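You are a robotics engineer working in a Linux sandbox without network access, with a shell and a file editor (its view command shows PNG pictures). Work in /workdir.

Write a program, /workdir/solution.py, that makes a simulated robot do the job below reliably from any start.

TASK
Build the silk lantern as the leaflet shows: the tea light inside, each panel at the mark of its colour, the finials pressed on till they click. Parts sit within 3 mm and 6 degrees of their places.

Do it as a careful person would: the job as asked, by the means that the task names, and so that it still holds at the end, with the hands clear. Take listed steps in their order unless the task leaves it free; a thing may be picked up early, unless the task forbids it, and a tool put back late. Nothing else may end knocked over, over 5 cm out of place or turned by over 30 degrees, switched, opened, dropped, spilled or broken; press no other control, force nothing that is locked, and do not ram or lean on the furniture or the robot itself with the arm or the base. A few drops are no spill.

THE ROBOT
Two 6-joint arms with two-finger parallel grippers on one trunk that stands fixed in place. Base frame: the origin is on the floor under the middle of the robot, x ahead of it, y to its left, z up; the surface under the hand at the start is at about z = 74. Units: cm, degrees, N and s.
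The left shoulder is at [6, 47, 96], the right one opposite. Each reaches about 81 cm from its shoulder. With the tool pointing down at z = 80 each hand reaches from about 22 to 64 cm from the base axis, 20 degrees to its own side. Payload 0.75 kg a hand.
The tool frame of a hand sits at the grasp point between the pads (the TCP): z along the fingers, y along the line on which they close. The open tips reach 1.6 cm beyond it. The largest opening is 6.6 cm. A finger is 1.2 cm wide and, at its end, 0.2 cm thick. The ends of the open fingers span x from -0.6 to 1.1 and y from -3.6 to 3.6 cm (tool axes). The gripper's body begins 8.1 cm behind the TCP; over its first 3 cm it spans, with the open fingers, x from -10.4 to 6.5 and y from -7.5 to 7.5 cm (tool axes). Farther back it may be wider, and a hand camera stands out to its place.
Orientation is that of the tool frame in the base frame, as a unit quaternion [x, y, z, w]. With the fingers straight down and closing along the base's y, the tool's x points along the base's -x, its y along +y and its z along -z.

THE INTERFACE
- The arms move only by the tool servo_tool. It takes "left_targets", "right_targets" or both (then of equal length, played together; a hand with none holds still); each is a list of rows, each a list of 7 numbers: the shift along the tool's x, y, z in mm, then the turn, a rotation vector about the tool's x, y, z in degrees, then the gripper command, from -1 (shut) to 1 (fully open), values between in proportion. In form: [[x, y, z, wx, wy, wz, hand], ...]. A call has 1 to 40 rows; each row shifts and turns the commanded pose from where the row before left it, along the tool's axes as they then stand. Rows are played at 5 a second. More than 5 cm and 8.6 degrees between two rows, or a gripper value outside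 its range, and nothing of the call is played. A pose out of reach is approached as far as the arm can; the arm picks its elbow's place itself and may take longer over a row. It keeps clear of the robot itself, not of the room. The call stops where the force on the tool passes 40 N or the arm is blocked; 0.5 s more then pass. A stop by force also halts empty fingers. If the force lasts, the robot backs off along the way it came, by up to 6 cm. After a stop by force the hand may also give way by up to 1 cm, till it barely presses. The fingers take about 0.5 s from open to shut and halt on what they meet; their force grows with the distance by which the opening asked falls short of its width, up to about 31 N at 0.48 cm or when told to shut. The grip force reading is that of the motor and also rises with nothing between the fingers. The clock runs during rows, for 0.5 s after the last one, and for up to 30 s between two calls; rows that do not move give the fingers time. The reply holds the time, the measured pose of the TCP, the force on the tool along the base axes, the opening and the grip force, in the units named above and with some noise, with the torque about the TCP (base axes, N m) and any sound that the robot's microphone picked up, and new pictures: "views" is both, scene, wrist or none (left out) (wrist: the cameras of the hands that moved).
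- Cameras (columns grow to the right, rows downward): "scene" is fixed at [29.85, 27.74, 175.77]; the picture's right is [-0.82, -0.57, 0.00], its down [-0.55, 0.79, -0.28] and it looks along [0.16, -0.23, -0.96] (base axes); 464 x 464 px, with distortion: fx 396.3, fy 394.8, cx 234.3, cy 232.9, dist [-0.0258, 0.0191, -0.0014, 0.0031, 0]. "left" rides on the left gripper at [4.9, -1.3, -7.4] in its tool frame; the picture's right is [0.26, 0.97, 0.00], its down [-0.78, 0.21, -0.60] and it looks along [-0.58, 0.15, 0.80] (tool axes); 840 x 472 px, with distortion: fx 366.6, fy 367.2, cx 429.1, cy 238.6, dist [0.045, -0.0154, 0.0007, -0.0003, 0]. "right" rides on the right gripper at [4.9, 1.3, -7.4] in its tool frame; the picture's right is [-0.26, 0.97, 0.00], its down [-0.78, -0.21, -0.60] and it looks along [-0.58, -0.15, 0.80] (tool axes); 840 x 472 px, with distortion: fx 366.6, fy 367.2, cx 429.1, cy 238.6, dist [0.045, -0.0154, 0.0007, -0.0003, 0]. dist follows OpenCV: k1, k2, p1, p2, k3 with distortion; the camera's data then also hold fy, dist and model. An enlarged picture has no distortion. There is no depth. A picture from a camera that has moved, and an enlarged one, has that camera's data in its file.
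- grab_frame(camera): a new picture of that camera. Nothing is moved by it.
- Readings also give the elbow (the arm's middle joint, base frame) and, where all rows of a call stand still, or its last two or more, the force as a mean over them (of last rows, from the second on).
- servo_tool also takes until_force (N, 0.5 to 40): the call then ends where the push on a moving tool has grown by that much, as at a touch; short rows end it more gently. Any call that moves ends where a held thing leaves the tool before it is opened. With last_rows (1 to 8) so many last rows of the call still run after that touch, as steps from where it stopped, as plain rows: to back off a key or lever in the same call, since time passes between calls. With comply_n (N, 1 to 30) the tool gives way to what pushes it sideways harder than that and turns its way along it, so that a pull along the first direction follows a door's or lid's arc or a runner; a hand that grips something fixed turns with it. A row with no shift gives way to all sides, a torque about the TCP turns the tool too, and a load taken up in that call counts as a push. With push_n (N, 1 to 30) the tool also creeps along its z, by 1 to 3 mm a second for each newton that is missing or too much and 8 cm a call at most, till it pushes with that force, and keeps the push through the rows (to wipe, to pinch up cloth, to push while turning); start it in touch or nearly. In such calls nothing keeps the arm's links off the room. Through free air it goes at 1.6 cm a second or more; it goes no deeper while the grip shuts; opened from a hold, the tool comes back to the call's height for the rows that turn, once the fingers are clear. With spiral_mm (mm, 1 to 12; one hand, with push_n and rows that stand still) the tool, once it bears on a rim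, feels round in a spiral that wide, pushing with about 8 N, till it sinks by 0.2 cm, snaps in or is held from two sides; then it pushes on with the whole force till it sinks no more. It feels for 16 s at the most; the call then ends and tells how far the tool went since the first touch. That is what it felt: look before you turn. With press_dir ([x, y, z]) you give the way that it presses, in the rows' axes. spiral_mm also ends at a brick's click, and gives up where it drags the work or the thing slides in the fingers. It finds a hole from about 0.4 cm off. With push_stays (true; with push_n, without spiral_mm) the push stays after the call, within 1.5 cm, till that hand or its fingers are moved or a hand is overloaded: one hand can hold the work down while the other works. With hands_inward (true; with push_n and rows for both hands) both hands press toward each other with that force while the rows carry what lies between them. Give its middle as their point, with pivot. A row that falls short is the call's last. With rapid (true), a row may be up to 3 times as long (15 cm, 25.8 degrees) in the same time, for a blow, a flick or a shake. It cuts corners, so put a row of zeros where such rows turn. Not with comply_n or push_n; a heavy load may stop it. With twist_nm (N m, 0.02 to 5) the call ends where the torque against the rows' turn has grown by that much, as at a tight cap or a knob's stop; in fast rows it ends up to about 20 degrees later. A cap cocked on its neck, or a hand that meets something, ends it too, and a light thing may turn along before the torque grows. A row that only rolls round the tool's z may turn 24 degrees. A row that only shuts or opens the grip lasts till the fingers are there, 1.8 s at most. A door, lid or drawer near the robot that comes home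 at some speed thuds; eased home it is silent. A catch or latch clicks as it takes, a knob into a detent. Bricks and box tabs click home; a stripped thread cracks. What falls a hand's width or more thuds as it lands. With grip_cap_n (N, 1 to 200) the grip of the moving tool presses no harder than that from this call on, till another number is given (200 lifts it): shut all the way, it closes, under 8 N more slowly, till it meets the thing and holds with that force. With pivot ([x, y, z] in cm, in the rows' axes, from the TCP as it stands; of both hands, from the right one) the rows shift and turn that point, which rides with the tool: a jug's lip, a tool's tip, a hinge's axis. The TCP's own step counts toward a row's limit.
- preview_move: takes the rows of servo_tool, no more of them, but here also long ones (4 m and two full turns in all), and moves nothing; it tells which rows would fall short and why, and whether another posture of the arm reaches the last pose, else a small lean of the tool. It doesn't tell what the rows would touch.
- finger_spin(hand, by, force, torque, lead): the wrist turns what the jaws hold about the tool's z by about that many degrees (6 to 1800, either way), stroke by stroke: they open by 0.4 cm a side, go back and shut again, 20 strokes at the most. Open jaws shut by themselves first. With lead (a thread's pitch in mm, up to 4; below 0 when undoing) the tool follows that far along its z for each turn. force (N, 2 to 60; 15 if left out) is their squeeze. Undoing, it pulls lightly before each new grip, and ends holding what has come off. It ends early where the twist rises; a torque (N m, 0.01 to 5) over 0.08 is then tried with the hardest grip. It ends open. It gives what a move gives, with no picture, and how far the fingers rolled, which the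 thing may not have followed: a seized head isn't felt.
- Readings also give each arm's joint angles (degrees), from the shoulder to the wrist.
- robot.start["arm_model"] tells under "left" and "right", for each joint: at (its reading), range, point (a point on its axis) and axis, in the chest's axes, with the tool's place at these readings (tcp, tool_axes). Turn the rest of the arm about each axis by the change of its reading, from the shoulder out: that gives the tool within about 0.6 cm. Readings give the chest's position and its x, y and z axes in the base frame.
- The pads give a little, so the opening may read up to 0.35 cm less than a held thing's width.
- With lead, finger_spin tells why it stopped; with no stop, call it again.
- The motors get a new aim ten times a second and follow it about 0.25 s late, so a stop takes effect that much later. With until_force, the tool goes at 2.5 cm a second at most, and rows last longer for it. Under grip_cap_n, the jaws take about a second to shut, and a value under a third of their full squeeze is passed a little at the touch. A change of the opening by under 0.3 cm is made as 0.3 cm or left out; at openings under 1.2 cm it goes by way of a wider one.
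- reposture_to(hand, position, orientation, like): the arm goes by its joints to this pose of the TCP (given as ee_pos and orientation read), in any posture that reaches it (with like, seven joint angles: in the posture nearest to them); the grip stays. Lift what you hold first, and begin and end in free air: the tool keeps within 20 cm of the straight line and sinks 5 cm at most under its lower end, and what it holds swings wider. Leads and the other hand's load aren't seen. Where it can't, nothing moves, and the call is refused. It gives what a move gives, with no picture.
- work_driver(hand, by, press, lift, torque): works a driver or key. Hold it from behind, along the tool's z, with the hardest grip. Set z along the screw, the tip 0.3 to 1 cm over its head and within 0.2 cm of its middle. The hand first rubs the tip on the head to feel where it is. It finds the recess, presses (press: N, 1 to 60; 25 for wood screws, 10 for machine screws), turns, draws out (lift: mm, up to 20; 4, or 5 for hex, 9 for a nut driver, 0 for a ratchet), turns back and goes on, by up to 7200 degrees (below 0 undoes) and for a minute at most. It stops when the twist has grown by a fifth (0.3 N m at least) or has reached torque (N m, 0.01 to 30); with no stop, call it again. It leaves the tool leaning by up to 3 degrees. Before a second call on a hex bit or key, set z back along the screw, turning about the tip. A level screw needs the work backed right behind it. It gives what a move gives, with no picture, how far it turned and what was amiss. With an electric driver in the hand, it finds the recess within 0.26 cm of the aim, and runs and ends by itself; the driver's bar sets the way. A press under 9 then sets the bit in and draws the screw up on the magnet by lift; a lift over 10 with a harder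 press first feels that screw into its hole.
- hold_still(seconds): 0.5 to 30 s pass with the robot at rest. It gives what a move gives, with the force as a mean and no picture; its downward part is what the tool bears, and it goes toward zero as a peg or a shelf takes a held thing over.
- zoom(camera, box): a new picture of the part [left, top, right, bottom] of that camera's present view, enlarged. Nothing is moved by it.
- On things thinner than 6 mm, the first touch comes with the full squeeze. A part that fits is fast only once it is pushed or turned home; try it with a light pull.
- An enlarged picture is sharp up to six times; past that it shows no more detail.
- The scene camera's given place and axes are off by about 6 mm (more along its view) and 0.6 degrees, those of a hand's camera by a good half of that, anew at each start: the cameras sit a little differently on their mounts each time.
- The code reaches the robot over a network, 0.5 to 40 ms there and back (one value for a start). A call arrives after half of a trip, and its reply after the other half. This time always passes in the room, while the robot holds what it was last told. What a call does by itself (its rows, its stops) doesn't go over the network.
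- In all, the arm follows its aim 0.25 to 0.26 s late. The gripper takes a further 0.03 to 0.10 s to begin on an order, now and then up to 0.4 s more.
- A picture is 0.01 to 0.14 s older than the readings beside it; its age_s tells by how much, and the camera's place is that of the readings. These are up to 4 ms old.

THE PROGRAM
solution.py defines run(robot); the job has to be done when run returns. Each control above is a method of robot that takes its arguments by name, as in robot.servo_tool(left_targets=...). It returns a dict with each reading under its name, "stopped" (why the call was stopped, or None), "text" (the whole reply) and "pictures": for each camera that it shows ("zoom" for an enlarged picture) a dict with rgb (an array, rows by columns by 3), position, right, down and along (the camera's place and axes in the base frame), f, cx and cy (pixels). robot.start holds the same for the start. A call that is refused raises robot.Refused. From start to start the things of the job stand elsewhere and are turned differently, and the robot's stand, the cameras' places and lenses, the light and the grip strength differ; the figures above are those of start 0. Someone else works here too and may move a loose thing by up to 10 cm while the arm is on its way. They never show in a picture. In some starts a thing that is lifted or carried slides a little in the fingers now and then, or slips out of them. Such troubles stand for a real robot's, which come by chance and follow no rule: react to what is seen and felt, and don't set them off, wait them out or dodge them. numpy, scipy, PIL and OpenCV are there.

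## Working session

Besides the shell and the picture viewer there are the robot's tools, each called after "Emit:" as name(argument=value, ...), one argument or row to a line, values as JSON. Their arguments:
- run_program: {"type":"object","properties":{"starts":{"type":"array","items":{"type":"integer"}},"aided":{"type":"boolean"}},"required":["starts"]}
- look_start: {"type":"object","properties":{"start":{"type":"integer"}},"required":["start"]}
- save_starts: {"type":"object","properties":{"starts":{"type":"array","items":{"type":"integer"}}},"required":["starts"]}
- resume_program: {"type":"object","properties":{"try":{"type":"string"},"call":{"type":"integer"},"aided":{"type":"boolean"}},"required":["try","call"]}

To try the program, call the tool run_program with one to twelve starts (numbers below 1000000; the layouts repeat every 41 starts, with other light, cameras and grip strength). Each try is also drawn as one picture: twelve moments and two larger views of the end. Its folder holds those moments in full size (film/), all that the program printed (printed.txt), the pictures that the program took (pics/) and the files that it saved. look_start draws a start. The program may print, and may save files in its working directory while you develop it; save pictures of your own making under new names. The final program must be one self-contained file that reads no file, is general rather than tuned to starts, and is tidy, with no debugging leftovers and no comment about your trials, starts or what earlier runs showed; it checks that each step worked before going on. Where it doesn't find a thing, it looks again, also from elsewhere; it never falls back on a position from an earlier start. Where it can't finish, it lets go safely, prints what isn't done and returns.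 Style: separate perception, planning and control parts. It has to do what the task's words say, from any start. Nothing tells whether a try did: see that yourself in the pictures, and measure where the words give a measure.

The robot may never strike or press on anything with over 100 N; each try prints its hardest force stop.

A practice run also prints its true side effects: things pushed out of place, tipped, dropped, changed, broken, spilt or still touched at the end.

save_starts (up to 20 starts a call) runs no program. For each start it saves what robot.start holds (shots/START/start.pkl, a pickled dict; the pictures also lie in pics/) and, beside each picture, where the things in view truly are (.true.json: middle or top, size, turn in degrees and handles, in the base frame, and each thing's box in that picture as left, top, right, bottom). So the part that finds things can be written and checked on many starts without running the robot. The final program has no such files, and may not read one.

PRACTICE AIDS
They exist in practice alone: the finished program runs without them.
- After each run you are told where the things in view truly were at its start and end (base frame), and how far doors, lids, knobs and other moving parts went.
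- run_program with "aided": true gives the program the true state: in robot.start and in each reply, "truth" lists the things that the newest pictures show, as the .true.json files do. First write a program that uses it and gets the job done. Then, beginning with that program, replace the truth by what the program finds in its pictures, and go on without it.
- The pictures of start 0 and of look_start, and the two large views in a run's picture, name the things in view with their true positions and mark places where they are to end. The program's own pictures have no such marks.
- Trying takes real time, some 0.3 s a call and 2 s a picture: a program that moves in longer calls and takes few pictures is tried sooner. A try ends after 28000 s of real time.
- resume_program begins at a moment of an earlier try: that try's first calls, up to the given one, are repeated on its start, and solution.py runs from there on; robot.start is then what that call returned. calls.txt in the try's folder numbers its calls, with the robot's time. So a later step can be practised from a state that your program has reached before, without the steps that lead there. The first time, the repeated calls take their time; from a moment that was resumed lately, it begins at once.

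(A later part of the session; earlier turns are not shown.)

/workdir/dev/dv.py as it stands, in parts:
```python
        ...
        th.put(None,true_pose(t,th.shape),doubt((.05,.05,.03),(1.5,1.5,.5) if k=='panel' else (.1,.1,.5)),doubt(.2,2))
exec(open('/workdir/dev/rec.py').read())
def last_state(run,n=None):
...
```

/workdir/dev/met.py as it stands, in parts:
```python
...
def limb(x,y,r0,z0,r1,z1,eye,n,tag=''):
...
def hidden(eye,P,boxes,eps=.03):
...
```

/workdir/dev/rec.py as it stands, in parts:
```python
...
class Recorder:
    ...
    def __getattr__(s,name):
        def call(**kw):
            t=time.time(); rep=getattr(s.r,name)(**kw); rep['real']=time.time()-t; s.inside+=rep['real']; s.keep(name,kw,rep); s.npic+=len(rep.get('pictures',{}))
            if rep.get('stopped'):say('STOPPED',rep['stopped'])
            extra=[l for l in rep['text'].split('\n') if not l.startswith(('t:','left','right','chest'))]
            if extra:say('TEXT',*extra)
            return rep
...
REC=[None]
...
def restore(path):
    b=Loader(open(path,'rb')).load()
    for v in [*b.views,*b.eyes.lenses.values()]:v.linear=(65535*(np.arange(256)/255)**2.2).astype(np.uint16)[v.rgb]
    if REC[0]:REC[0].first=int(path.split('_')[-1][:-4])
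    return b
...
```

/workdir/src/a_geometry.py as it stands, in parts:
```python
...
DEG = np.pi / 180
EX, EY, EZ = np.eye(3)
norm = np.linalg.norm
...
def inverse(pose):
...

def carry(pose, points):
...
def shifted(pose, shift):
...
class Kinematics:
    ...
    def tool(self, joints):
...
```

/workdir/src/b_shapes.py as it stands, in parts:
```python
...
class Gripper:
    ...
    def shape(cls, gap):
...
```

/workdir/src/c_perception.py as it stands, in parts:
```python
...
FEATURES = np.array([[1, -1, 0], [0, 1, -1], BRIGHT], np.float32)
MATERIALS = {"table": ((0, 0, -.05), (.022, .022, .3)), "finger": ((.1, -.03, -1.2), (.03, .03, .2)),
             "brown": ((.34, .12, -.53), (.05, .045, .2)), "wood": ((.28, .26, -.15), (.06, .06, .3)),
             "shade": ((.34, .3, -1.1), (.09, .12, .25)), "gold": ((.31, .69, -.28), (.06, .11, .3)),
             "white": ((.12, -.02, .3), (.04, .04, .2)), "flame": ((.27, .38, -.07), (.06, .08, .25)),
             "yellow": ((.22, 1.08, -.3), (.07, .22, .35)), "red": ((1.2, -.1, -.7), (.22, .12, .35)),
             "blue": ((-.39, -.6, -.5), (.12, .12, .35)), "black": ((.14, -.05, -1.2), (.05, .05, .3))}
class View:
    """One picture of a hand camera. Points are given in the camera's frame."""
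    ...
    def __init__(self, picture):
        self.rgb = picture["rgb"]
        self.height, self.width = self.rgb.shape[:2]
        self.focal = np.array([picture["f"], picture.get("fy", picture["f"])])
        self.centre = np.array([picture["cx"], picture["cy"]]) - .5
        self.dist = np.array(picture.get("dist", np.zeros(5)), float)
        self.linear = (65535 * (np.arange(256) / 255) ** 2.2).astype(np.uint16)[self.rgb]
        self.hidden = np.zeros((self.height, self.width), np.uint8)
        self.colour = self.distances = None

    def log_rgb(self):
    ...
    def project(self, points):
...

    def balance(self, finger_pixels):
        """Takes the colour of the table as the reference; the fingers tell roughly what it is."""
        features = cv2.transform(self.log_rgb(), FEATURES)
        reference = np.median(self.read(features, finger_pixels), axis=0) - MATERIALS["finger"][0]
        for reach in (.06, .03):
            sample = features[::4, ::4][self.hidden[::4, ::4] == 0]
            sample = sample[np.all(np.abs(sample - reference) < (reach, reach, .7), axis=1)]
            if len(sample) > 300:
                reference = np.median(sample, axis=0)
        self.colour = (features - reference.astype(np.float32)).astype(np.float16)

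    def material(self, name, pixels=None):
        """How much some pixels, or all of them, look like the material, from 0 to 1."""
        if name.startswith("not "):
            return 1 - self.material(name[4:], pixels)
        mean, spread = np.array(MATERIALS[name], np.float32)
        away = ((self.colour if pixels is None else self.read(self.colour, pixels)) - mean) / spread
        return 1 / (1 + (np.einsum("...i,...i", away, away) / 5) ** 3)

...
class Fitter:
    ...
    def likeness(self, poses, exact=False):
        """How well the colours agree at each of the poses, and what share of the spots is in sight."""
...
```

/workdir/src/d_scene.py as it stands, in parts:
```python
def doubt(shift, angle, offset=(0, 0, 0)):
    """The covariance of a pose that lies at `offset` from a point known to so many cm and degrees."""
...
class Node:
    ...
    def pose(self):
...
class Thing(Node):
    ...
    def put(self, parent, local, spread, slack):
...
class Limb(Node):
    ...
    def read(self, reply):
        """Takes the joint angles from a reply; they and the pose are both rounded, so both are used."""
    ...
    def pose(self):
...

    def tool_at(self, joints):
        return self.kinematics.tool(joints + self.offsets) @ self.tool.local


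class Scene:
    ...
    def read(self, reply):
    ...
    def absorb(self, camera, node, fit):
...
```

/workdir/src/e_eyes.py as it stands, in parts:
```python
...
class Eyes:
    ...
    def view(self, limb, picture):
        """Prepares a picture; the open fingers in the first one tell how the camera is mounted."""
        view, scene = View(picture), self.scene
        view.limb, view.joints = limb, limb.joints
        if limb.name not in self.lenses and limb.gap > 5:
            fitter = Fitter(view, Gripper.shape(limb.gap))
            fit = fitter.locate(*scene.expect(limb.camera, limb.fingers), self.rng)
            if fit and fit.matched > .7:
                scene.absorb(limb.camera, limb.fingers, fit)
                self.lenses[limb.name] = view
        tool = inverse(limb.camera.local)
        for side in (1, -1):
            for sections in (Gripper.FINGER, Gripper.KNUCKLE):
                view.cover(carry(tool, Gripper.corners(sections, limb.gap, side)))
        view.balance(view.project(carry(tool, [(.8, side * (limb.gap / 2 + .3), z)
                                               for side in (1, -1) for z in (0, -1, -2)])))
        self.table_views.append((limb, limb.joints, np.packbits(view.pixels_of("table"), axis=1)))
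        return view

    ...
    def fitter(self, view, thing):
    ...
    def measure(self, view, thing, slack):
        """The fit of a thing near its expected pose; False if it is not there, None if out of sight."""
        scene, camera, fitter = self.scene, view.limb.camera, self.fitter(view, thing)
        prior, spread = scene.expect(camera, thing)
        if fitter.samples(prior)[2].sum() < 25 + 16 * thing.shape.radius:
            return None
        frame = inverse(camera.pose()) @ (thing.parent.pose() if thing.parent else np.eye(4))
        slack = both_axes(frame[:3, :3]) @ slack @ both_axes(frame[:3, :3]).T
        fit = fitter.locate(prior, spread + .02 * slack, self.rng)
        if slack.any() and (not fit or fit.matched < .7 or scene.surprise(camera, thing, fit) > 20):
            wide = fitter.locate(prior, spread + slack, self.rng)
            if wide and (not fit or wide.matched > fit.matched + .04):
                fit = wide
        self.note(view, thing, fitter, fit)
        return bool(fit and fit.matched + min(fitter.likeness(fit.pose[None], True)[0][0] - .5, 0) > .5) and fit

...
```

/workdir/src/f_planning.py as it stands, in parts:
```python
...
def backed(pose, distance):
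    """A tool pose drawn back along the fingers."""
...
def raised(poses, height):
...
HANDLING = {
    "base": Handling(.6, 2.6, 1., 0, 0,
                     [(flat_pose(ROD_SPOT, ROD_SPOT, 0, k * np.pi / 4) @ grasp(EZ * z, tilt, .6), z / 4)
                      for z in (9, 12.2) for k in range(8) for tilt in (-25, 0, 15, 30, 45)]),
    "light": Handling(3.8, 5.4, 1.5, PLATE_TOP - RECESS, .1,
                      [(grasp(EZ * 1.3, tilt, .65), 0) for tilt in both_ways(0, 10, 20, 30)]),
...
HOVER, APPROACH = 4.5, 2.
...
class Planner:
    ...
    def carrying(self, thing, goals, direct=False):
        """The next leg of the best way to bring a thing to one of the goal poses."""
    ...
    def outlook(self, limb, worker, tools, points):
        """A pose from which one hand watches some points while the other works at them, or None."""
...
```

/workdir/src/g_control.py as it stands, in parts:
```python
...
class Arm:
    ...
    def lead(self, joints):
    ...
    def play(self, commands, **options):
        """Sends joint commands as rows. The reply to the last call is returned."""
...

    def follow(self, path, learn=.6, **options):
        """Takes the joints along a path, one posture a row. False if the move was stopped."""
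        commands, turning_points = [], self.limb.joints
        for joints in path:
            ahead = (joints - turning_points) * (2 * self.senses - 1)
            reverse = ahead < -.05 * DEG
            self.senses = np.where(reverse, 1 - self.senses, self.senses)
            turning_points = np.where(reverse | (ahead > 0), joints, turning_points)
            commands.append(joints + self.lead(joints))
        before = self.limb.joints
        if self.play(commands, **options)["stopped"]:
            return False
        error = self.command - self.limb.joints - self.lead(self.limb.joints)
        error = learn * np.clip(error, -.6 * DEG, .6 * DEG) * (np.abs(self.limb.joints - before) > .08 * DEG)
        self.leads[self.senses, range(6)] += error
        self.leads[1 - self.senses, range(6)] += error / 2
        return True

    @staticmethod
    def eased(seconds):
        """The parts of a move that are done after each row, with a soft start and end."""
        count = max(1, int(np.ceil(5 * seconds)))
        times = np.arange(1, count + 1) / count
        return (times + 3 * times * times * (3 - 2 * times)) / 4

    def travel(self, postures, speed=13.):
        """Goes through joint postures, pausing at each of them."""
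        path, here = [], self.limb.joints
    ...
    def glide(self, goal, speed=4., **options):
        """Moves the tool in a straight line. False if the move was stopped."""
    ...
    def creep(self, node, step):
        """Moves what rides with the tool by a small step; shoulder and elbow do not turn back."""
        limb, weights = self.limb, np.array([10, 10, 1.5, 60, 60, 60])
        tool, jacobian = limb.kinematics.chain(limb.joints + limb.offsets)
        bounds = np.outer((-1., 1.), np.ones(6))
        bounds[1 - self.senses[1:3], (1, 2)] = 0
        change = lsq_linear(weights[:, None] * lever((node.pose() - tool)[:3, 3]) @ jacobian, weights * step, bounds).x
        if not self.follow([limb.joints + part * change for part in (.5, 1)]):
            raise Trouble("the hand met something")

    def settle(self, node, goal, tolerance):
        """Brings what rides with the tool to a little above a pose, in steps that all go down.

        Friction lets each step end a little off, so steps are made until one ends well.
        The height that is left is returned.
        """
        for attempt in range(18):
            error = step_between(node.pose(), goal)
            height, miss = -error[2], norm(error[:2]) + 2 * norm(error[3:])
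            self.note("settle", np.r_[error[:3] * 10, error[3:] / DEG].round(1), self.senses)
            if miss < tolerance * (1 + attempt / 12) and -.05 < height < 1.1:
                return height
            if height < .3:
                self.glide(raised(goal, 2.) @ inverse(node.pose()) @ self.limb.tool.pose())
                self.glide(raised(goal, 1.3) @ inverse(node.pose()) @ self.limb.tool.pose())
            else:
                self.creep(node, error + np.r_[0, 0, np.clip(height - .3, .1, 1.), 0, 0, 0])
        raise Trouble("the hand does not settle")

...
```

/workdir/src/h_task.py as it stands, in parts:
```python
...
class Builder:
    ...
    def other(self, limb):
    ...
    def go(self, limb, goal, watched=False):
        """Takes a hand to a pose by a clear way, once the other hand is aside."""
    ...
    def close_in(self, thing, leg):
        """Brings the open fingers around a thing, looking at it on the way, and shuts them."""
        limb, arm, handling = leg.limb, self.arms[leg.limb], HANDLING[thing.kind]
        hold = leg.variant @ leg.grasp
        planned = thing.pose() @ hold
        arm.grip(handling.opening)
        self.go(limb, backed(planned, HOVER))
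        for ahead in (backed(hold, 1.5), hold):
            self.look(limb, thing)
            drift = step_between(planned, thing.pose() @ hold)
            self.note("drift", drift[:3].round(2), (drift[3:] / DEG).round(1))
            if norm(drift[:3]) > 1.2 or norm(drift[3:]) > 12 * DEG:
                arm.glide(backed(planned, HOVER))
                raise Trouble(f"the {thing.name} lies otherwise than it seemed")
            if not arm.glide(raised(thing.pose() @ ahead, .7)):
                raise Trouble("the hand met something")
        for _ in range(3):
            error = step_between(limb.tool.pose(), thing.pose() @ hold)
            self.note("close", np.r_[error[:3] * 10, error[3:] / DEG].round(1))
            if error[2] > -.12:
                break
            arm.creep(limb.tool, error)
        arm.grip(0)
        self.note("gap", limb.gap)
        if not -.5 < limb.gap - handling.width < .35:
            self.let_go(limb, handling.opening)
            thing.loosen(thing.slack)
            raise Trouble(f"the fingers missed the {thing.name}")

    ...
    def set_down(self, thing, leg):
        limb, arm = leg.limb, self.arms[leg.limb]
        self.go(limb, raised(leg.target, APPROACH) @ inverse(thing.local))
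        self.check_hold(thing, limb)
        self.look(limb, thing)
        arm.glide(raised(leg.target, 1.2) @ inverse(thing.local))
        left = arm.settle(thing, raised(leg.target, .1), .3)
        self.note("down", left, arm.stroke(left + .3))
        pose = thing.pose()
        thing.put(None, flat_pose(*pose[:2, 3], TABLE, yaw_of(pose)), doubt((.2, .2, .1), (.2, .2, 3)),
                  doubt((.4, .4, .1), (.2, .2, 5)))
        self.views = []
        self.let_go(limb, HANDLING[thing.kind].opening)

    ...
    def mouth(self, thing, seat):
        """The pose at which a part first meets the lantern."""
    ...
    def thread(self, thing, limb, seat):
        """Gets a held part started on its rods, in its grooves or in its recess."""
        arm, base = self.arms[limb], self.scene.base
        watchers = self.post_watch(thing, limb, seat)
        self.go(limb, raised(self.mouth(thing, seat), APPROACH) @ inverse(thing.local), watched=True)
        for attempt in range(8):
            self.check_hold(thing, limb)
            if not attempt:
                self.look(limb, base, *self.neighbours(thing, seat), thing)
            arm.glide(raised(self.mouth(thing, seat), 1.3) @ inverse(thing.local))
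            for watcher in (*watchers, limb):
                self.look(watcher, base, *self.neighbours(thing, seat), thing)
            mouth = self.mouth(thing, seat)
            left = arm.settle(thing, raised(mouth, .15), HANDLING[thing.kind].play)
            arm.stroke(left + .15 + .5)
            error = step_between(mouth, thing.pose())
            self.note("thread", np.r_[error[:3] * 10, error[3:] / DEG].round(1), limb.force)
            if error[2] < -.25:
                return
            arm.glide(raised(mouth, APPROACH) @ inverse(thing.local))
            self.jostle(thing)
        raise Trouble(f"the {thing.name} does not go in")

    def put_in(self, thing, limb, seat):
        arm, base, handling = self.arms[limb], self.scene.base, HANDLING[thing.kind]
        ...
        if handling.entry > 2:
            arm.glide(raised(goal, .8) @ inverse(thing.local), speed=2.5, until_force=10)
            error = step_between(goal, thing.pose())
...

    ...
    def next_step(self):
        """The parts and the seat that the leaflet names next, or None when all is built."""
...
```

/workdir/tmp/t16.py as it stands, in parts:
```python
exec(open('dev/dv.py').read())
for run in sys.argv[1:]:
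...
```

```bash
cd /workdir; python - <<'EOF'
p='src/c_perception.py';s=open(p).read()
a=s.index('    def balance(');b=s.index('    def material(')
s=s[:a]+'''    def balance(self, reference, finger_pixels):
        """Measures colours against the table's; if that is not known, the fingers tell it roughly."""
        features, reaches = cv2.transform(self.log_rgb(), FEATURES), (.025,)
        if reference is None:
            reference = np.median(self.read(features, finger_pixels), axis=0) - MATERIALS["finger"][0]
            reaches = (.06, .03, .025)
        for reach in reaches:
            sample = features[::4, ::4][self.hidden[::4, ::4] == 0]
            sample = sample[np.all(np.abs(sample - reference) < (reach, reach, .7), axis=1)]
            if len(sample) > 600:
                reference = np.median(sample, axis=0)
        self.reference = reference.astype(np.float32)
        self.colour = (features - self.reference).astype(np.float16)

'''+s[b:]
s=s.replace("self.colour = self.distances = None","self.reference = self.colour = self.distances = None")
open(p,'w').write(s)
p='src/e_eyes.py';s=open(p).read()
s=s.replace('''        view, scene = View(picture), self.scene
''','''        view, scene, first = View(picture), self.scene, self.lenses.get(limb.name)
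''')
s=s.replace("if limb.name not in self.lenses and limb.gap > 5:","if not first:")
s=s.replace('''                scene.absorb(limb.camera, limb.fingers, fit)
                self.lenses[limb.name] = view
''','''                scene.absorb(limb.camera, limb.fingers, fit)
            self.lenses[limb.name] = view
''')
s=s.replace('''        view.balance(view.project(carry(tool, [(.8, side * (limb.gap / 2 + .3), z)
                                               for side in (1, -1) for z in (0, -1, -2)])))
''','''        fingers = [(.8, side * (limb.gap / 2 + .3), z) for side in (1, -1) for z in (0, -1, -2)]
        view.balance(first and first.reference, view.project(carry(tool, fingers)))
''')
s=s.replace("return bool(fit and fit.matched + min(fitter.likeness(fit.pose[None], True)[0][0] - .5, 0) > .5) and fit",
 "return bool(fit and fit.matched + min(fitter.likeness(fit.pose[None], True)[0][0] - .5, 0) / 2 > .5) and fit")
open(p,'w').write(s)

p='src/g_control.py';s=open(p).read()
a=s.index('    def follow(');b=s.index('    @staticmethod\n    def eased')
s=s[:a]+'''    def follow(self, path, carry_on=False, **options):
        """Takes the joints along a path, one posture a row. False if the move was stopped.

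        To carry on is to keep the present lead in every joint that does not turn back.
        """
        before = turning_points = self.limb.joints
        commands, bias = [], carry_on * (self.command - before - self.lead(before))
        for joints in path:
            ahead = (joints - turning_points) * (2 * self.senses - 1)
            reverse = ahead < -.05 * DEG
            self.senses = np.where(reverse, 1 - self.senses, self.senses)
            turning_points = np.where(reverse | (ahead > 0), joints, turning_points)
            bias = np.where(reverse, 0, bias)
            commands.append(joints + self.lead(joints) + bias)
        if self.play(commands, **options)["stopped"]:
            return False
        error = self.command - self.limb.joints - self.lead(self.limb.joints)
        error = .6 * np.clip(error, -.6 * DEG, .6 * DEG) * ((self.limb.joints - before) * (2 * self.senses - 1) > .15 * DEG)
        self.leads[self.senses, range(6)] += error
        self.leads[1 - self.senses, range(6)] += error / 2
        return True

'''+s[b:]
s=s.replace("if not self.follow([limb.joints + part * change for part in (.5, 1)]):","if not self.follow([limb.joints + part * change for part in (.5, 1)], carry_on=True):")
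s=s.replace('''                self.glide(raised(goal, 2.) @ inverse(node.pose()) @ self.limb.tool.pose())
                self.glide(raised(goal, 1.3) @ inverse(node.pose()) @ self.limb.tool.pose())
''','''                for rise in (APPROACH, 1.):
                    self.glide(self.limb.above(goal @ inverse(node.pose()) @ self.limb.tool.pose(), rise))
''')
open(p,'w').write(s)
p='src/d_scene.py';s=open(p).read()
s=s.replace('''    def tool_at(self''','''    def above(self, tool, height):
        """A pose over another and a little inward, from which shoulder and elbow both go down to it."""
        inward = (self.kinematics.shoulder - tool[:3, 3]) * (1, 1, 0)
        return shifted(tool, EZ * height + .25 * max(height - .8, 0) * inward / norm(inward))

    def tool_at(self''')
open(p,'w').write(s)
p='src/h_task.py';s=open(p).read()
s=s.replace("self.go(limb, raised(self.mouth(thing, seat), APPROACH) @ inverse(thing.local), watched=True)","self.go(limb, limb.above(self.mouth(thing, seat) @ inverse(thing.local), APPROACH + .5), watched=True)")
s=s.replace("arm.glide(raised(self.mouth(thing, seat), 1.3) @ inverse(thing.local))","arm.glide(limb.above(self.mouth(thing, seat) @ inverse(thing.local), 1.3))")
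s=s.replace("arm.glide(raised(mouth, APPROACH) @ inverse(thing.local))","arm.glide(limb.above(mouth @ inverse(thing.local), APPROACH + .5))")
s=s.replace("self.go(limb, raised(leg.target, APPROACH) @ inverse(thing.local))","self.go(limb, limb.above(leg.target @ inverse(thing.local), APPROACH + .5))")
s=s.replace("arm.glide(raised(leg.target, 1.2) @ inverse(thing.local))","arm.glide(limb.above(leg.target @ inverse(thing.local), 1.2))")
s=s.replace("speed=2.5, until_force=10)","speed=2.5, carry_on=True, until_force=25)")
s=s.replace("if not arm.glide(raised(thing.pose() @ ahead, .7)):","if not arm.glide(limb.above(thing.pose() @ hold, rise), carry_on=rise < 1):").replace("for ahead in (backed(hold, 1.5), hold):","for rise in (2., .7):")
open(p,'w').write(s)
p='dev/rec.py';s=open(p).read()
s=s.replace("    if REC[0]:REC[0].first","""    for v in b.eyes.lenses.values():
        if not hasattr(v,'reference'):v.reference=(cv2.transform(v.log_rgb(),FEATURES)-v.colour)[0,0].astype(np.float32)
    if REC[0]:REC[0].first""")
s=s.replace("            extra=[l for l in rep['text'].split('\\n') if not l.startswith(('t:','left','right','chest'))]","            extra=[l for l in rep['text'].split('\\n') if not l.startswith(('t:','left','right','chest','stopped'))]")
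open(p,'w').write(s)
EOF
cat > tmp/t17.py <<'EOF'
exec(open('dev/dv.py').read())
b=last_state('015_start0');sc=b.scene;P=b.planner
for k,(things,seat) in enumerate([b.next_step()]):
    th=things[0];leg=P.carrying(th,[sc.base.pose()@seat]);limb=leg.limb;w=b.other(limb);th.put(limb.tool,inverse(leg.grasp),doubt(.1,1),None)
    seat=inverse(sc.base.pose())@leg.target;mouth=b.mouth(th,seat)
    tools = [raised(mouth, height) @ inverse(th.local) for height in (0, 5, -HANDLING[th.kind].entry)]
    rim = th.shape.point[th.shape.point[:, 2] < 2.5]
    print(mouth[:3,3],w.tool.pose()[:3,3],limb.tool.pose()[:3,3]);print(P.outlook(w,limb,tools,carry(raised(mouth, 1.), rim[::len(rim) // 20])))
EOF
python tmp/t17.py; sed -n 100,116p runs/015_start0/calls.txt | tr '\n' ';'
```

```text
[40.348 -1.266 86.668] [46.949 16.452 97.033] [34.365  7.495 87.615]
None
100 258.7 s servo_tool;101 259.5 s servo_tool;102 262.0 s servo_tool;103 270.9 s servo_tool;104 277.6 s servo_tool;105 278.4 s servo_tool;106 280.2 s servo_tool;107 280.9 s servo_tool;108 282.6 s servo_tool;109 283.6 s servo_tool;110 284.7 s servo_tool;111 286.2 s servo_tool;112 294.3 s servo_tool;113 303.1 s servo_tool;114 309.1 s servo_tool;115 309.8 s servo_tool;
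```

```bash
cd /workdir && ls && wc -l src/*.py dev/* && cat src/a_geometry.py src/b_shapes.py
```

```text
dev
pics
runs
shots
solution.py
src
start0
tmp
   161 src/a_geometry.py
   281 src/b_shapes.py
   297 src/c_perception.py
   229 src/d_scene.py
   243 src/e_eyes.py
   364 src/f_planning.py
   150 src/g_control.py
   301 src/h_task.py
    38 dev/dv.py
    32 dev/kin.py
   218 dev/met.py
    22 dev/mk.sh
    13 dev/plot.py
    67 dev/rec.py
    13 dev/sh.py
    68 dev/xlib.py
  2497 total
"""Builds the silk lantern: tea light, four posts, four panels, top frame, four finials.

The parts of the program:
  geometry    poses and the kinematics of the arms
  shapes      models of the parts and of the hand
  perception  fits the models to the hand cameras' pictures; a Kalman filter holds
              the poses of all things together with the errors of the arms' readings
  planning    grasps, resting places and paths that are in reach and clear
  control     moves the arms and makes up for the friction of their joints
  task        the steps of the leaflet, each one checked before the next

Lengths are in cm and angles in radians. A pose is a 4 x 4 matrix.
"""
import itertools
from collections import namedtuple
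from contextlib import contextmanager

import cv2
import numpy as np
from scipy.ndimage import gaussian_filter1d
from scipy.optimize import lsq_linear
from scipy.spatial.transform import Rotation

# =============================================================================
# Geometry
# =============================================================================

DEG = np.pi / 180
EX, EY, EZ = np.eye(3)
norm = np.linalg.norm


def turn(rotvec):
    return cv2.Rodrigues(np.asarray(rotvec, float))[0]


def rotvec(rotation):
    return Rotation.from_matrix(rotation).as_rotvec()


def pose_of(position=(0, 0, 0), rotation=None):
    pose = np.eye(4)
    pose[:3, 3] = position
    if rotation is not None:
        pose[:3, :3] = rotation
    return pose


def spin(axis, angle):
    return pose_of(rotation=turn(axis * angle))


def flat_pose(x, y, z, yaw):
    return pose_of((x, y, z), turn(EZ * yaw))


def inverse(pose):
    rotation = pose[:3, :3].T
    return pose_of(-rotation @ pose[:3, 3], rotation)


def carry(pose, points):
    return np.asarray(points) @ pose[:3, :3].T + pose[:3, 3]


def shifted(pose, shift):
    return pose_of(pose[:3, 3] + shift, pose[:3, :3])


def nudged(pose, step):
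    """The pose shifted by step[:3] and turned by step[3:] about its own origin."""
    return pose_of(pose[:3, 3] + step[:3], turn(step[3:]) @ pose[:3, :3])


def step_between(start, end):
    return np.r_[end[:3, 3] - start[:3, 3], rotvec(end[:3, :3] @ start[:3, :3].T)]


def lever(offset):
    """Maps a step at one point of a body to the step at the point `offset` further on."""
    x, y, z = offset
    matrix = np.eye(6)
    matrix[:3, 3:] = [[0, z, -y], [-z, 0, x], [y, -x, 0]]
    return matrix


def both_axes(rotation):
    return np.kron(np.eye(2), rotation)


def yaw_of(pose):
    return np.arctan2(pose[1, 0], pose[0, 0])


def tilt_of(pose):
    return np.arccos(np.clip(pose[2, 2], -1, 1))


def wrapped(angle, period=2 * np.pi):
    return (angle + period / 2) % period - period / 2


def between(start, end, part):
    return nudged(start, part * step_between(start, end))


class Kinematics:
    """One arm: waist, shoulder, elbow, forearm roll, wrist pitch and wrist roll."""

    AXES = np.array([EZ, EY, EY, EZ, EY, EZ])
    LINKS = np.array([[0, 0, 0], [6, 0, 30], [0, 0, 30], [0, 0, 0], [0, 0, 20], [0, 0, 0.]])
    LOW = np.array([-170, -95, 26, -170, 14, -165]) * DEG
    HIGH = np.array([170, 66, 160, 170, 120, 165]) * DEG

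    def __init__(self, name):
        self.side = 1 if name == "left" else -1
        self.shoulder = np.array([6, 47 * self.side, 96.])
        self.signs = np.array([-self.side, 1, 1, -self.side, 1, -self.side])

    def from_readings(self, degrees):
        return np.delete(degrees, 2) * self.signs * DEG

    def to_readings(self, joints):
        return np.insert(joints * self.signs / DEG, 2, 0)

    def chain(self, joints):
        """The tool's pose and its Jacobian."""
        rotation, point, axes, points = np.eye(3), self.shoulder, [], []
        for angle, axis, link in zip(joints, self.AXES, self.LINKS):
            axes.append(rotation @ axis)
            points.append(point)
            rotation = rotation @ turn(axis * angle)
            point = point + rotation @ link
        jacobian = np.c_[np.cross(axes, point - np.array(points)), axes].T
        return pose_of(point, rotation), jacobian

    def tool(self, joints):
        return self.chain(joints)[0]

    def wrist(self, poses):
        """Where the wrist is, seen from the shoulder."""
        return poses[..., :3, 3] - self.LINKS[4, 2] * poses[..., :3, 2] - self.shoulder

    def solve(self, poses):
        """The joint angles for one or many tool poses; NaN where one is too far away."""
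        upper, fore = norm(self.LINKS[1]), norm(self.LINKS[2])
        kink = np.arctan2(self.LINKS[1, 0], self.LINKS[1, 2])
        x, y, z = np.moveaxis(self.wrist(poses), -1, 0)
        cosine = (x * x + y * y + z * z - upper ** 2 - fore ** 2) / (2 * upper * fore)
        waist, bend = np.arctan2(y, x), np.arccos(np.where(np.abs(cosine) <= 1, cosine, np.nan))
        lean = np.arctan2(np.hypot(x, y), z) - np.arctan2(fore * np.sin(bend), upper + fore * cosine)
        cw, sw, cp, sp = np.cos(waist), np.sin(waist), np.cos(lean + bend), np.sin(lean + bend)
        forearm = np.stack([cw * cp, sw * cp, -sp, -sw, cw, 0 * sw, cw * sp, sw * sp, cp], axis=-1)
        m = forearm.reshape(*waist.shape, 3, 3) @ poses[..., :3, :3]
        return np.stack([waist, lean - kink, bend + kink, np.arctan2(m[..., 1, 2], m[..., 0, 2]),
                         np.arccos(np.clip(m[..., 2, 2], -1, 1)),
                         np.arctan2(m[..., 2, 1], -m[..., 2, 0])], axis=-1)

    def margin(self, joints):
        """How far the joints are inside their working range; negative outside it."""
        return np.nan_to_num(np.minimum(joints - self.LOW, self.HIGH - joints).min(axis=-1), nan=-1.)


# =============================================================================
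# Shapes
# =============================================================================

TABLE = 74.0
PLATE_TOP, RECESS, SEAT, ROD_TOP, ROD_SPOT = 1.8, 1.2, 1.4, 12.65, 5.0
POST_HEIGHT, PANEL_HEIGHT, PANEL_HALF = 9.5, 9.0, 4.25
FRAME_THICK, BOARD_THICK = 0.8, 0.8
COLOURS = ("yellow", "red", "black", "blue")

# Directions in log RGB in which a material stands out from what is around it.
BRIGHT = np.ones(3) / 3
STANDS_OUT = {"gold": np.array([.5, .3, -.8]), "yellow": np.array([.3, .5, -.8]),
              "red": np.array([.8, -.6, -.2]), "blue": np.array([-.7, -.1, .8]),
              "black": -BRIGHT}
ANY = np.zeros(3)


def square(half, x=0., y=0., half_y=None):
    return np.array([[1, -1], [1, 1], [-1, 1], [-1, -1]]) * [half, half_y or half] + [x, y]


class Shape:
    """A thing's edges, coloured spots and solid boxes, in its own frame.

    Each edge sample knows the two faces that meet there, which tell from where it is seen,
    and may know on which side of it the colour is stronger in the direction of its key.
    """

    SPACING = 0.2
    FIELDS = ("point", "tangent", "face1", "face2", "side", "key", "crease", "length", "line")

    def __init__(self, turns=1, flips=False, height=0.):
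        self.rows, self.boxes, self.spots = [], [], []
        self.round, self.height = turns > 4, height
        upends = [np.eye(4), pose_of(EZ * height, turn(EX * np.pi))][:1 + flips]
        self.symmetries = np.array([upend @ spin(EZ, 2 * np.pi * k / turns)
                                    for upend in upends for k in range(turns)])

    def edge(self, start, end, face1, face2, key=ANY, side=None, crease=True, line=None):
        start, end = np.array(start, float), np.array(end, float)
        length = norm(end - start)
        count = int(np.ceil(length / self.SPACING))
        side = -(face1 + face2) if side is None else side
        line = len(self.rows) if line is None else line
        for part in (np.arange(count) + .5) / count:
            self.rows.append((start + part * (end - start), (end - start) / length, face1, face2,
                              side, key, crease, length / count, line))

    def prism(self, outline, bottom, top, frame=np.eye(4), key=ANY, crease=True, foot=True):
        """Edges of an upright prism; its outline runs anticlockwise, a hole's clockwise."""
        corners, up = carry(frame, np.c_[outline, np.zeros(len(outline))]), frame[:3, 2]
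        walls = np.cross(np.roll(corners, -1, axis=0) - corners, up)
        walls /= norm(walls, axis=1, keepdims=True)
        for i, (a, b) in enumerate(zip(corners, np.roll(corners, -1, axis=0))):
            self.edge(a + top * up, b + top * up, up, walls[i], key, crease=crease)
            if foot:
                self.edge(a + bottom * up, b + bottom * up, -up, walls[i], key, crease=crease)
            if np.cross(walls[i - 1], walls[i]) @ up > 0:
                self.edge(a + bottom * up, a + top * up, walls[i - 1], walls[i], key,
                          crease=crease)

    def decal(self, corners, face, key):
        """A flat outline, anticlockwise about its face, with the key stronger inside."""
        for a, b in zip(corners, np.roll(corners, -1, axis=0)):
            self.edge(a, b, face, face, key, side=np.cross(face, b - a))

    def ring(self, centre, radius, face, key=ANY):
        angles = np.linspace(0, 2 * np.pi, 12 + int(20 * radius), endpoint=False)
        across = turn(EX * np.pi) if face[2] < 0 else np.eye(3)
        corners = centre + radius * 1.005 * np.c_[np.cos(angles), np.sin(angles), 0 * angles] @ across
        first = len(self.rows)
        for i, (a, b) in enumerate(zip(corners, np.roll(corners, -1, axis=0))):
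            self.edge(a, b, face, face, key, np.cross(face, b - a), line=first + 4 * i // len(angles))

    def lathe(self, profile, x=0., y=0., key=ANY, creases=(), sides=48):
        """A turned body; the profile lists (radius, height) from the bottom up."""
        profile, first = np.array(profile, float), len(self.rows)
        slopes = np.diff(profile, axis=0)
        slopes /= norm(slopes, axis=1, keepdims=True)

        def at(i, angle):
            return [x + profile[i, 0] * np.cos(angle), y + profile[i, 0] * np.sin(angle), profile[i, 1]]

        def face(i, angle):
            return np.array([slopes[i, 1] * np.cos(angle), slopes[i, 1] * np.sin(angle), -slopes[i, 0]])

        half = np.pi / sides
        for angle in np.arange(sides) * 2 * half:
            for i in range(len(slopes)):
                if slopes[i, 1] > 0:
                    self.edge(at(i, angle), at(i + 1, angle), face(i, angle - half),
                              face(i, angle + half), key, crease=False)
                if i:
                    self.edge(at(i, angle), at(i, angle + 2 * half), face(i - 1, angle + half),
                              face(i, angle + half), key, crease=i in creases,
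                              line=first + 4 * i + int(angle / np.pi * 2))

    def box(self, centre, half, frame=np.eye(4)):
        self.boxes.append((carry(frame, centre), np.abs(frame[:3, :3] @ half)))

    def paint(self, material, points, face=ANY):
        self.spots += [(point, face, material) for point in np.array(points, float)]

    def finish(self):
        for name, column in zip(self.FIELDS, zip(*self.rows)):
            setattr(self, name, np.array(column))
        if self.spots:
            self.spot, self.facing, self.material = map(np.array, zip(*self.spots))
        self.boxes = np.array(self.boxes).reshape(-1, 2, 3)
        low, high = self.point.min(axis=0), self.point.max(axis=0)
        self.middle, self.radius = (low + high) / 2, norm(high - low) / 2
        return self


QUARTERS = [spin(EZ, k * np.pi / 2) for k in range(4)]

# Where the parts belong, in the frame of the base.
SEATS = {"light": [pose_of(EZ * RECESS)],
         "post": [quarter @ pose_of((ROD_SPOT, ROD_SPOT, SEAT)) for quarter in QUARTERS],
         "panel": [quarter @ flat_pose(ROD_SPOT, 0, SEAT, np.pi / 2) for quarter in QUARTERS],
         "frame": [pose_of(EZ * (SEAT + POST_HEIGHT))],
         "finial": [quarter @ pose_of((ROD_SPOT, ROD_SPOT, SEAT + POST_HEIGHT + FRAME_THICK))
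                    for quarter in QUARTERS]}


def at_height(outline, z):
    return np.c_[outline, np.full(len(outline), z)]


def base_shape():
    shape = Shape(4)
    shape.prism(square(7.4), 0, PLATE_TOP)
    shape.box((0, 0, PLATE_TOP / 2), (7.4, 7.4, PLATE_TOP / 2))
    shape.ring(EZ * PLATE_TOP, 2.05, EZ)
    for quarter in QUARTERS:
        mark = PLATE_TOP + .03
        shape.decal(carry(quarter, at_height(square(.85, 6.45, 0, 2.15), mark)), EZ, BRIGHT)
        shape.decal(carry(quarter, at_height(square(.7, 6.45, 0, 2.0), mark)), EZ, -BRIGHT)
        shape.decal(carry(quarter, at_height(square(1.18, ROD_SPOT, ROD_SPOT), PLATE_TOP)), EZ, ANY)
        x, y, _ = carry(quarter, (ROD_SPOT, ROD_SPOT, 0))
        shape.lathe([(.3, PLATE_TOP), (.3, ROD_TOP - .1), (.2, ROD_TOP), (0, ROD_TOP)], x, y,
                    creases=(2,), sides=20)
        shape.box((x, y, ROD_TOP / 2), (.26, .26, ROD_TOP / 2))
        shape.paint("brown", carry(quarter, at_height(
            [(3, 0), (2.5, 2.5), (6.7, 3), (6.7, -3), (6.8, 6.8), (0.8, 0.8)], PLATE_TOP)))
        shape.paint("not brown", carry(quarter, [(6.45, 0, mark), (6.45, 1.2, mark), (6.45, -1.2, mark)]))
    return shape.finish()


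def post_shape():
    shape, half, groove, core = Shape(4, True, POST_HEIGHT), 1.1, .21, .7
    side = at_height([(half, -half), (half, -groove), (core, -groove), (core, groove), (half, groove)], 0)
    outline = np.vstack([carry(quarter, side) for quarter in QUARTERS])[:, :2]
    shape.prism(outline, 0, POST_HEIGHT)
    shape.box((0, 0, POST_HEIGHT / 2), (core, core, POST_HEIGHT / 2))
    for z, face in ((POST_HEIGHT, EZ), (0, -EZ)):
        shape.ring(EZ * z, .37, face, -BRIGHT)
        shape.paint("shade", [(0, 0, z)] * 2, face)
        shape.paint("wood", at_height(square(.7), z), face)
    for quarter in QUARTERS:
        wing, face = (half - groove) / 2, quarter[:3, 0]
        shape.box((half - wing, half - wing, POST_HEIGHT / 2), (wing, wing, POST_HEIGHT / 2), quarter)
        for z in (2, 5, 8):
            shape.paint("wood", carry(quarter, [(half, .65, z), (half, -.65, z)]), face)
            shape.paint("shade", carry(quarter, [(half - .1, 0, z)]), face)
    return shape.finish()


def panel_shape(colour):
    shape, middle, border = Shape(2, False, PANEL_HEIGHT), PANEL_HEIGHT / 2, .8
    upright = spin(EX, np.pi / 2)
    shape.prism(square(PANEL_HALF, 0, middle, middle), -.15, .15, upright, STANDS_OUT[colour], False)
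    for frame in (upright, spin(EZ, np.pi) @ upright):
        window = at_height(square(PANEL_HALF - border, 0, middle, middle - border), .15)
        shape.decal(carry(frame, window), frame[:3, 2], -STANDS_OUT[colour])
    shape.box((0, 0, middle), (PANEL_HALF, .15, middle))
    rim, top = PANEL_HALF - border / 2, PANEL_HEIGHT - border / 2
    shape.paint(colour, [(x, 0, top) for x in np.linspace(-rim, rim, 7)])
    shape.paint(colour, [(x, 0, z) for x in (-rim, rim) for z in (3, 5, 7)])
    shape.paint("not " + colour, [(x, y, PANEL_HEIGHT + .5) for x in (-2, 2) for y in (-1, 1)])
    return shape.finish()


def frame_shape():
    shape = Shape(4, False, FRAME_THICK)
    shape.prism(square(6.6), 0, FRAME_THICK)
    shape.prism(square(3.6)[::-1], 0, FRAME_THICK)
    for quarter in QUARTERS:
        shape.ring(carry(quarter, (ROD_SPOT, ROD_SPOT, FRAME_THICK)), .38, EZ)
        shape.box((5.1, 0, FRAME_THICK / 2), (1.5, 6.6, FRAME_THICK / 2), quarter)
        shape.paint("brown", carry(quarter, at_height(
            [(4.2, 0), (6, 0), (4.2, 3), (6, 3), (4.2, -3), (6, -3), (6, 6)], FRAME_THICK)))
        shape.paint("not brown", carry(quarter, at_height([(2.2, 0), (2, 2)], FRAME_THICK)))
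    return shape.finish()


def finial_shape():
    shape = Shape(24, False, 2.1)
    shape.lathe([(0, 0), (.9, 0), (.9, 1.4), (.76, 1.8), (.4, 2.1), (0, 2.1)], key=STANDS_OUT["gold"])
    shape.box((0, 0, 1.0), (.7, .7, 1.0))
    shape.paint("gold", [(0, 0, .5), (0, 0, 1), (0, 0, 1.6), *at_height(square(.4), 1)])
    return shape.finish()


def light_shape():
    shape = Shape(24, False, 1.9)
    shape.lathe([(0, 0), (1.9, 0), (1.9, 1.9), (0, 1.9)], creases=(1, 2))
    shape.box((0, 0, .95), (1.5, 1.5, .95))
    shape.box((0, 0, 2.8), (.3, .3, 1.0))
    shape.paint("flame", [(0, 0, 2.7), (0, 0, 3.1)])
    shape.paint("white", [*at_height(square(.9), 1.9), *at_height(square(1.1), .8)])
    return shape.finish()


def board_shape(half_x, half_y):
    shape = Shape(2)
    shape.prism(square(half_x, half_y=half_y), 0, BOARD_THICK, foot=False)
    shape.box((0, 0, BOARD_THICK / 2), (half_x, half_y, BOARD_THICK / 2))
    for margin, material in ((-.9, "wood"), (1.5, "not wood")):
        corners = square(half_x + margin, half_y=half_y + margin)
        for part in (0, .25, .5, .75):
            shape.paint(material, at_height(corners + part * (np.roll(corners, 1, 0) - corners), BOARD_THICK))
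    return shape.finish()


class Gripper:
    """The hand in its tool frame."""

    TIP, PAD_MIDDLE, OPEN = 1.65, .3, 6.6
    # A finger from its tip to its knuckle: z, the least and the greatest x, its thickness.
    FINGER = np.array([(TIP, -.2, .8, .2), (-4.1, -2.25, 2.0, 2.6)])
    KNUCKLE = np.array([(-4.1, -2.25, 2.0, 2.6), (-4.7, -2.5, 2.8, 2.6), (-5.3, -2.7, 3.05, 2.6),
                        (-6.2, -3.0, 2.8, 2.6)])
    # The edges of a finger that its camera sees, and the side on which the finger lies.
    EDGES = (((.789, .195, TIP), (1.646, 1.93, -2.5), -EX), ((-.15, 0, TIP), (.75, 0, TIP), -EZ),
             ((-.19, -.015, TIP), (-1.663, .389, -2.5), EY))
    # Centres and half sizes of the rail, the camera, the bracket opposite it and the wrist.
    BODY = np.array([((0, 0, -8.9), (2.0, 7.5, 1.4)), ((4.9, 0, -8.4), (1.7, 2.8, 1.6)),
                     ((-6.5, 0, -11.8), (3.9, 3.2, 2.3)), ((0, 0, -15), (4, 4, 5))])

    @staticmethod
    def corners(sections, gap, side):
        return np.array([(x, side * (gap / 2 + y), z) for z, low, high, thick in sections
                         for x in (low, high) for y in (0, thick)])

    @classmethod
    def shape(cls, gap):
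        shape = Shape()
        for mirror in ((1, 1, 1), (1, -1, 1)):
            for start, end, into in cls.EDGES:
                shape.edge((start + EY * gap / 2) * mirror, (end + EY * gap / 2) * mirror,
                           EX - EZ, EX - EZ, -BRIGHT, side=into * mirror)
        return shape.finish()

    @classmethod
    def boxes(cls, gap):
        return np.concatenate([cls.BODY, [((.3, side * (gap / 2 + half), z), (2 * half, half, 2.3))
                                          for side in (1, -1) for z, half in ((-.7, .8), (-5.3, 1.4))]])

    @classmethod
    def balls(cls, gap):
        """Balls (x, y, z, radius) that line the hand, with the room to be left around it."""
        sections = np.vstack([cls.FINGER, cls.KNUCKLE[1:]])[::-1]
        balls = []
        for z in np.arange(cls.TIP, -7, -.55):
            low, high, thick = (np.interp(z, sections[:, 0], sections[:, k]) for k in (1, 2, 3))
            room = min(.03 + .1 * (cls.TIP - z), .45)
            balls += [(x, side * (gap / 2 + y), z, room) for side in (1, -1) for y in (0, thick)
                      for x in np.linspace(low, high, 2 + int((high - low) / .8))]
        return np.vstack([balls] + [box_balls(centre, half - .5, 1.3, .9) for centre, half in cls.BODY])


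def box_balls(centre, half, spacing, radius):
    """Balls on the surface of a box."""
    axes = [np.linspace(-1, 1, 2 + int(2 * size / spacing)) for size in half]
    grid = np.stack(np.meshgrid(*axes), axis=-1).reshape(-1, 3)
    points = centre + half * grid[np.abs(grid).max(axis=1) == 1]
    return np.c_[points, np.full(len(points), radius)]
```

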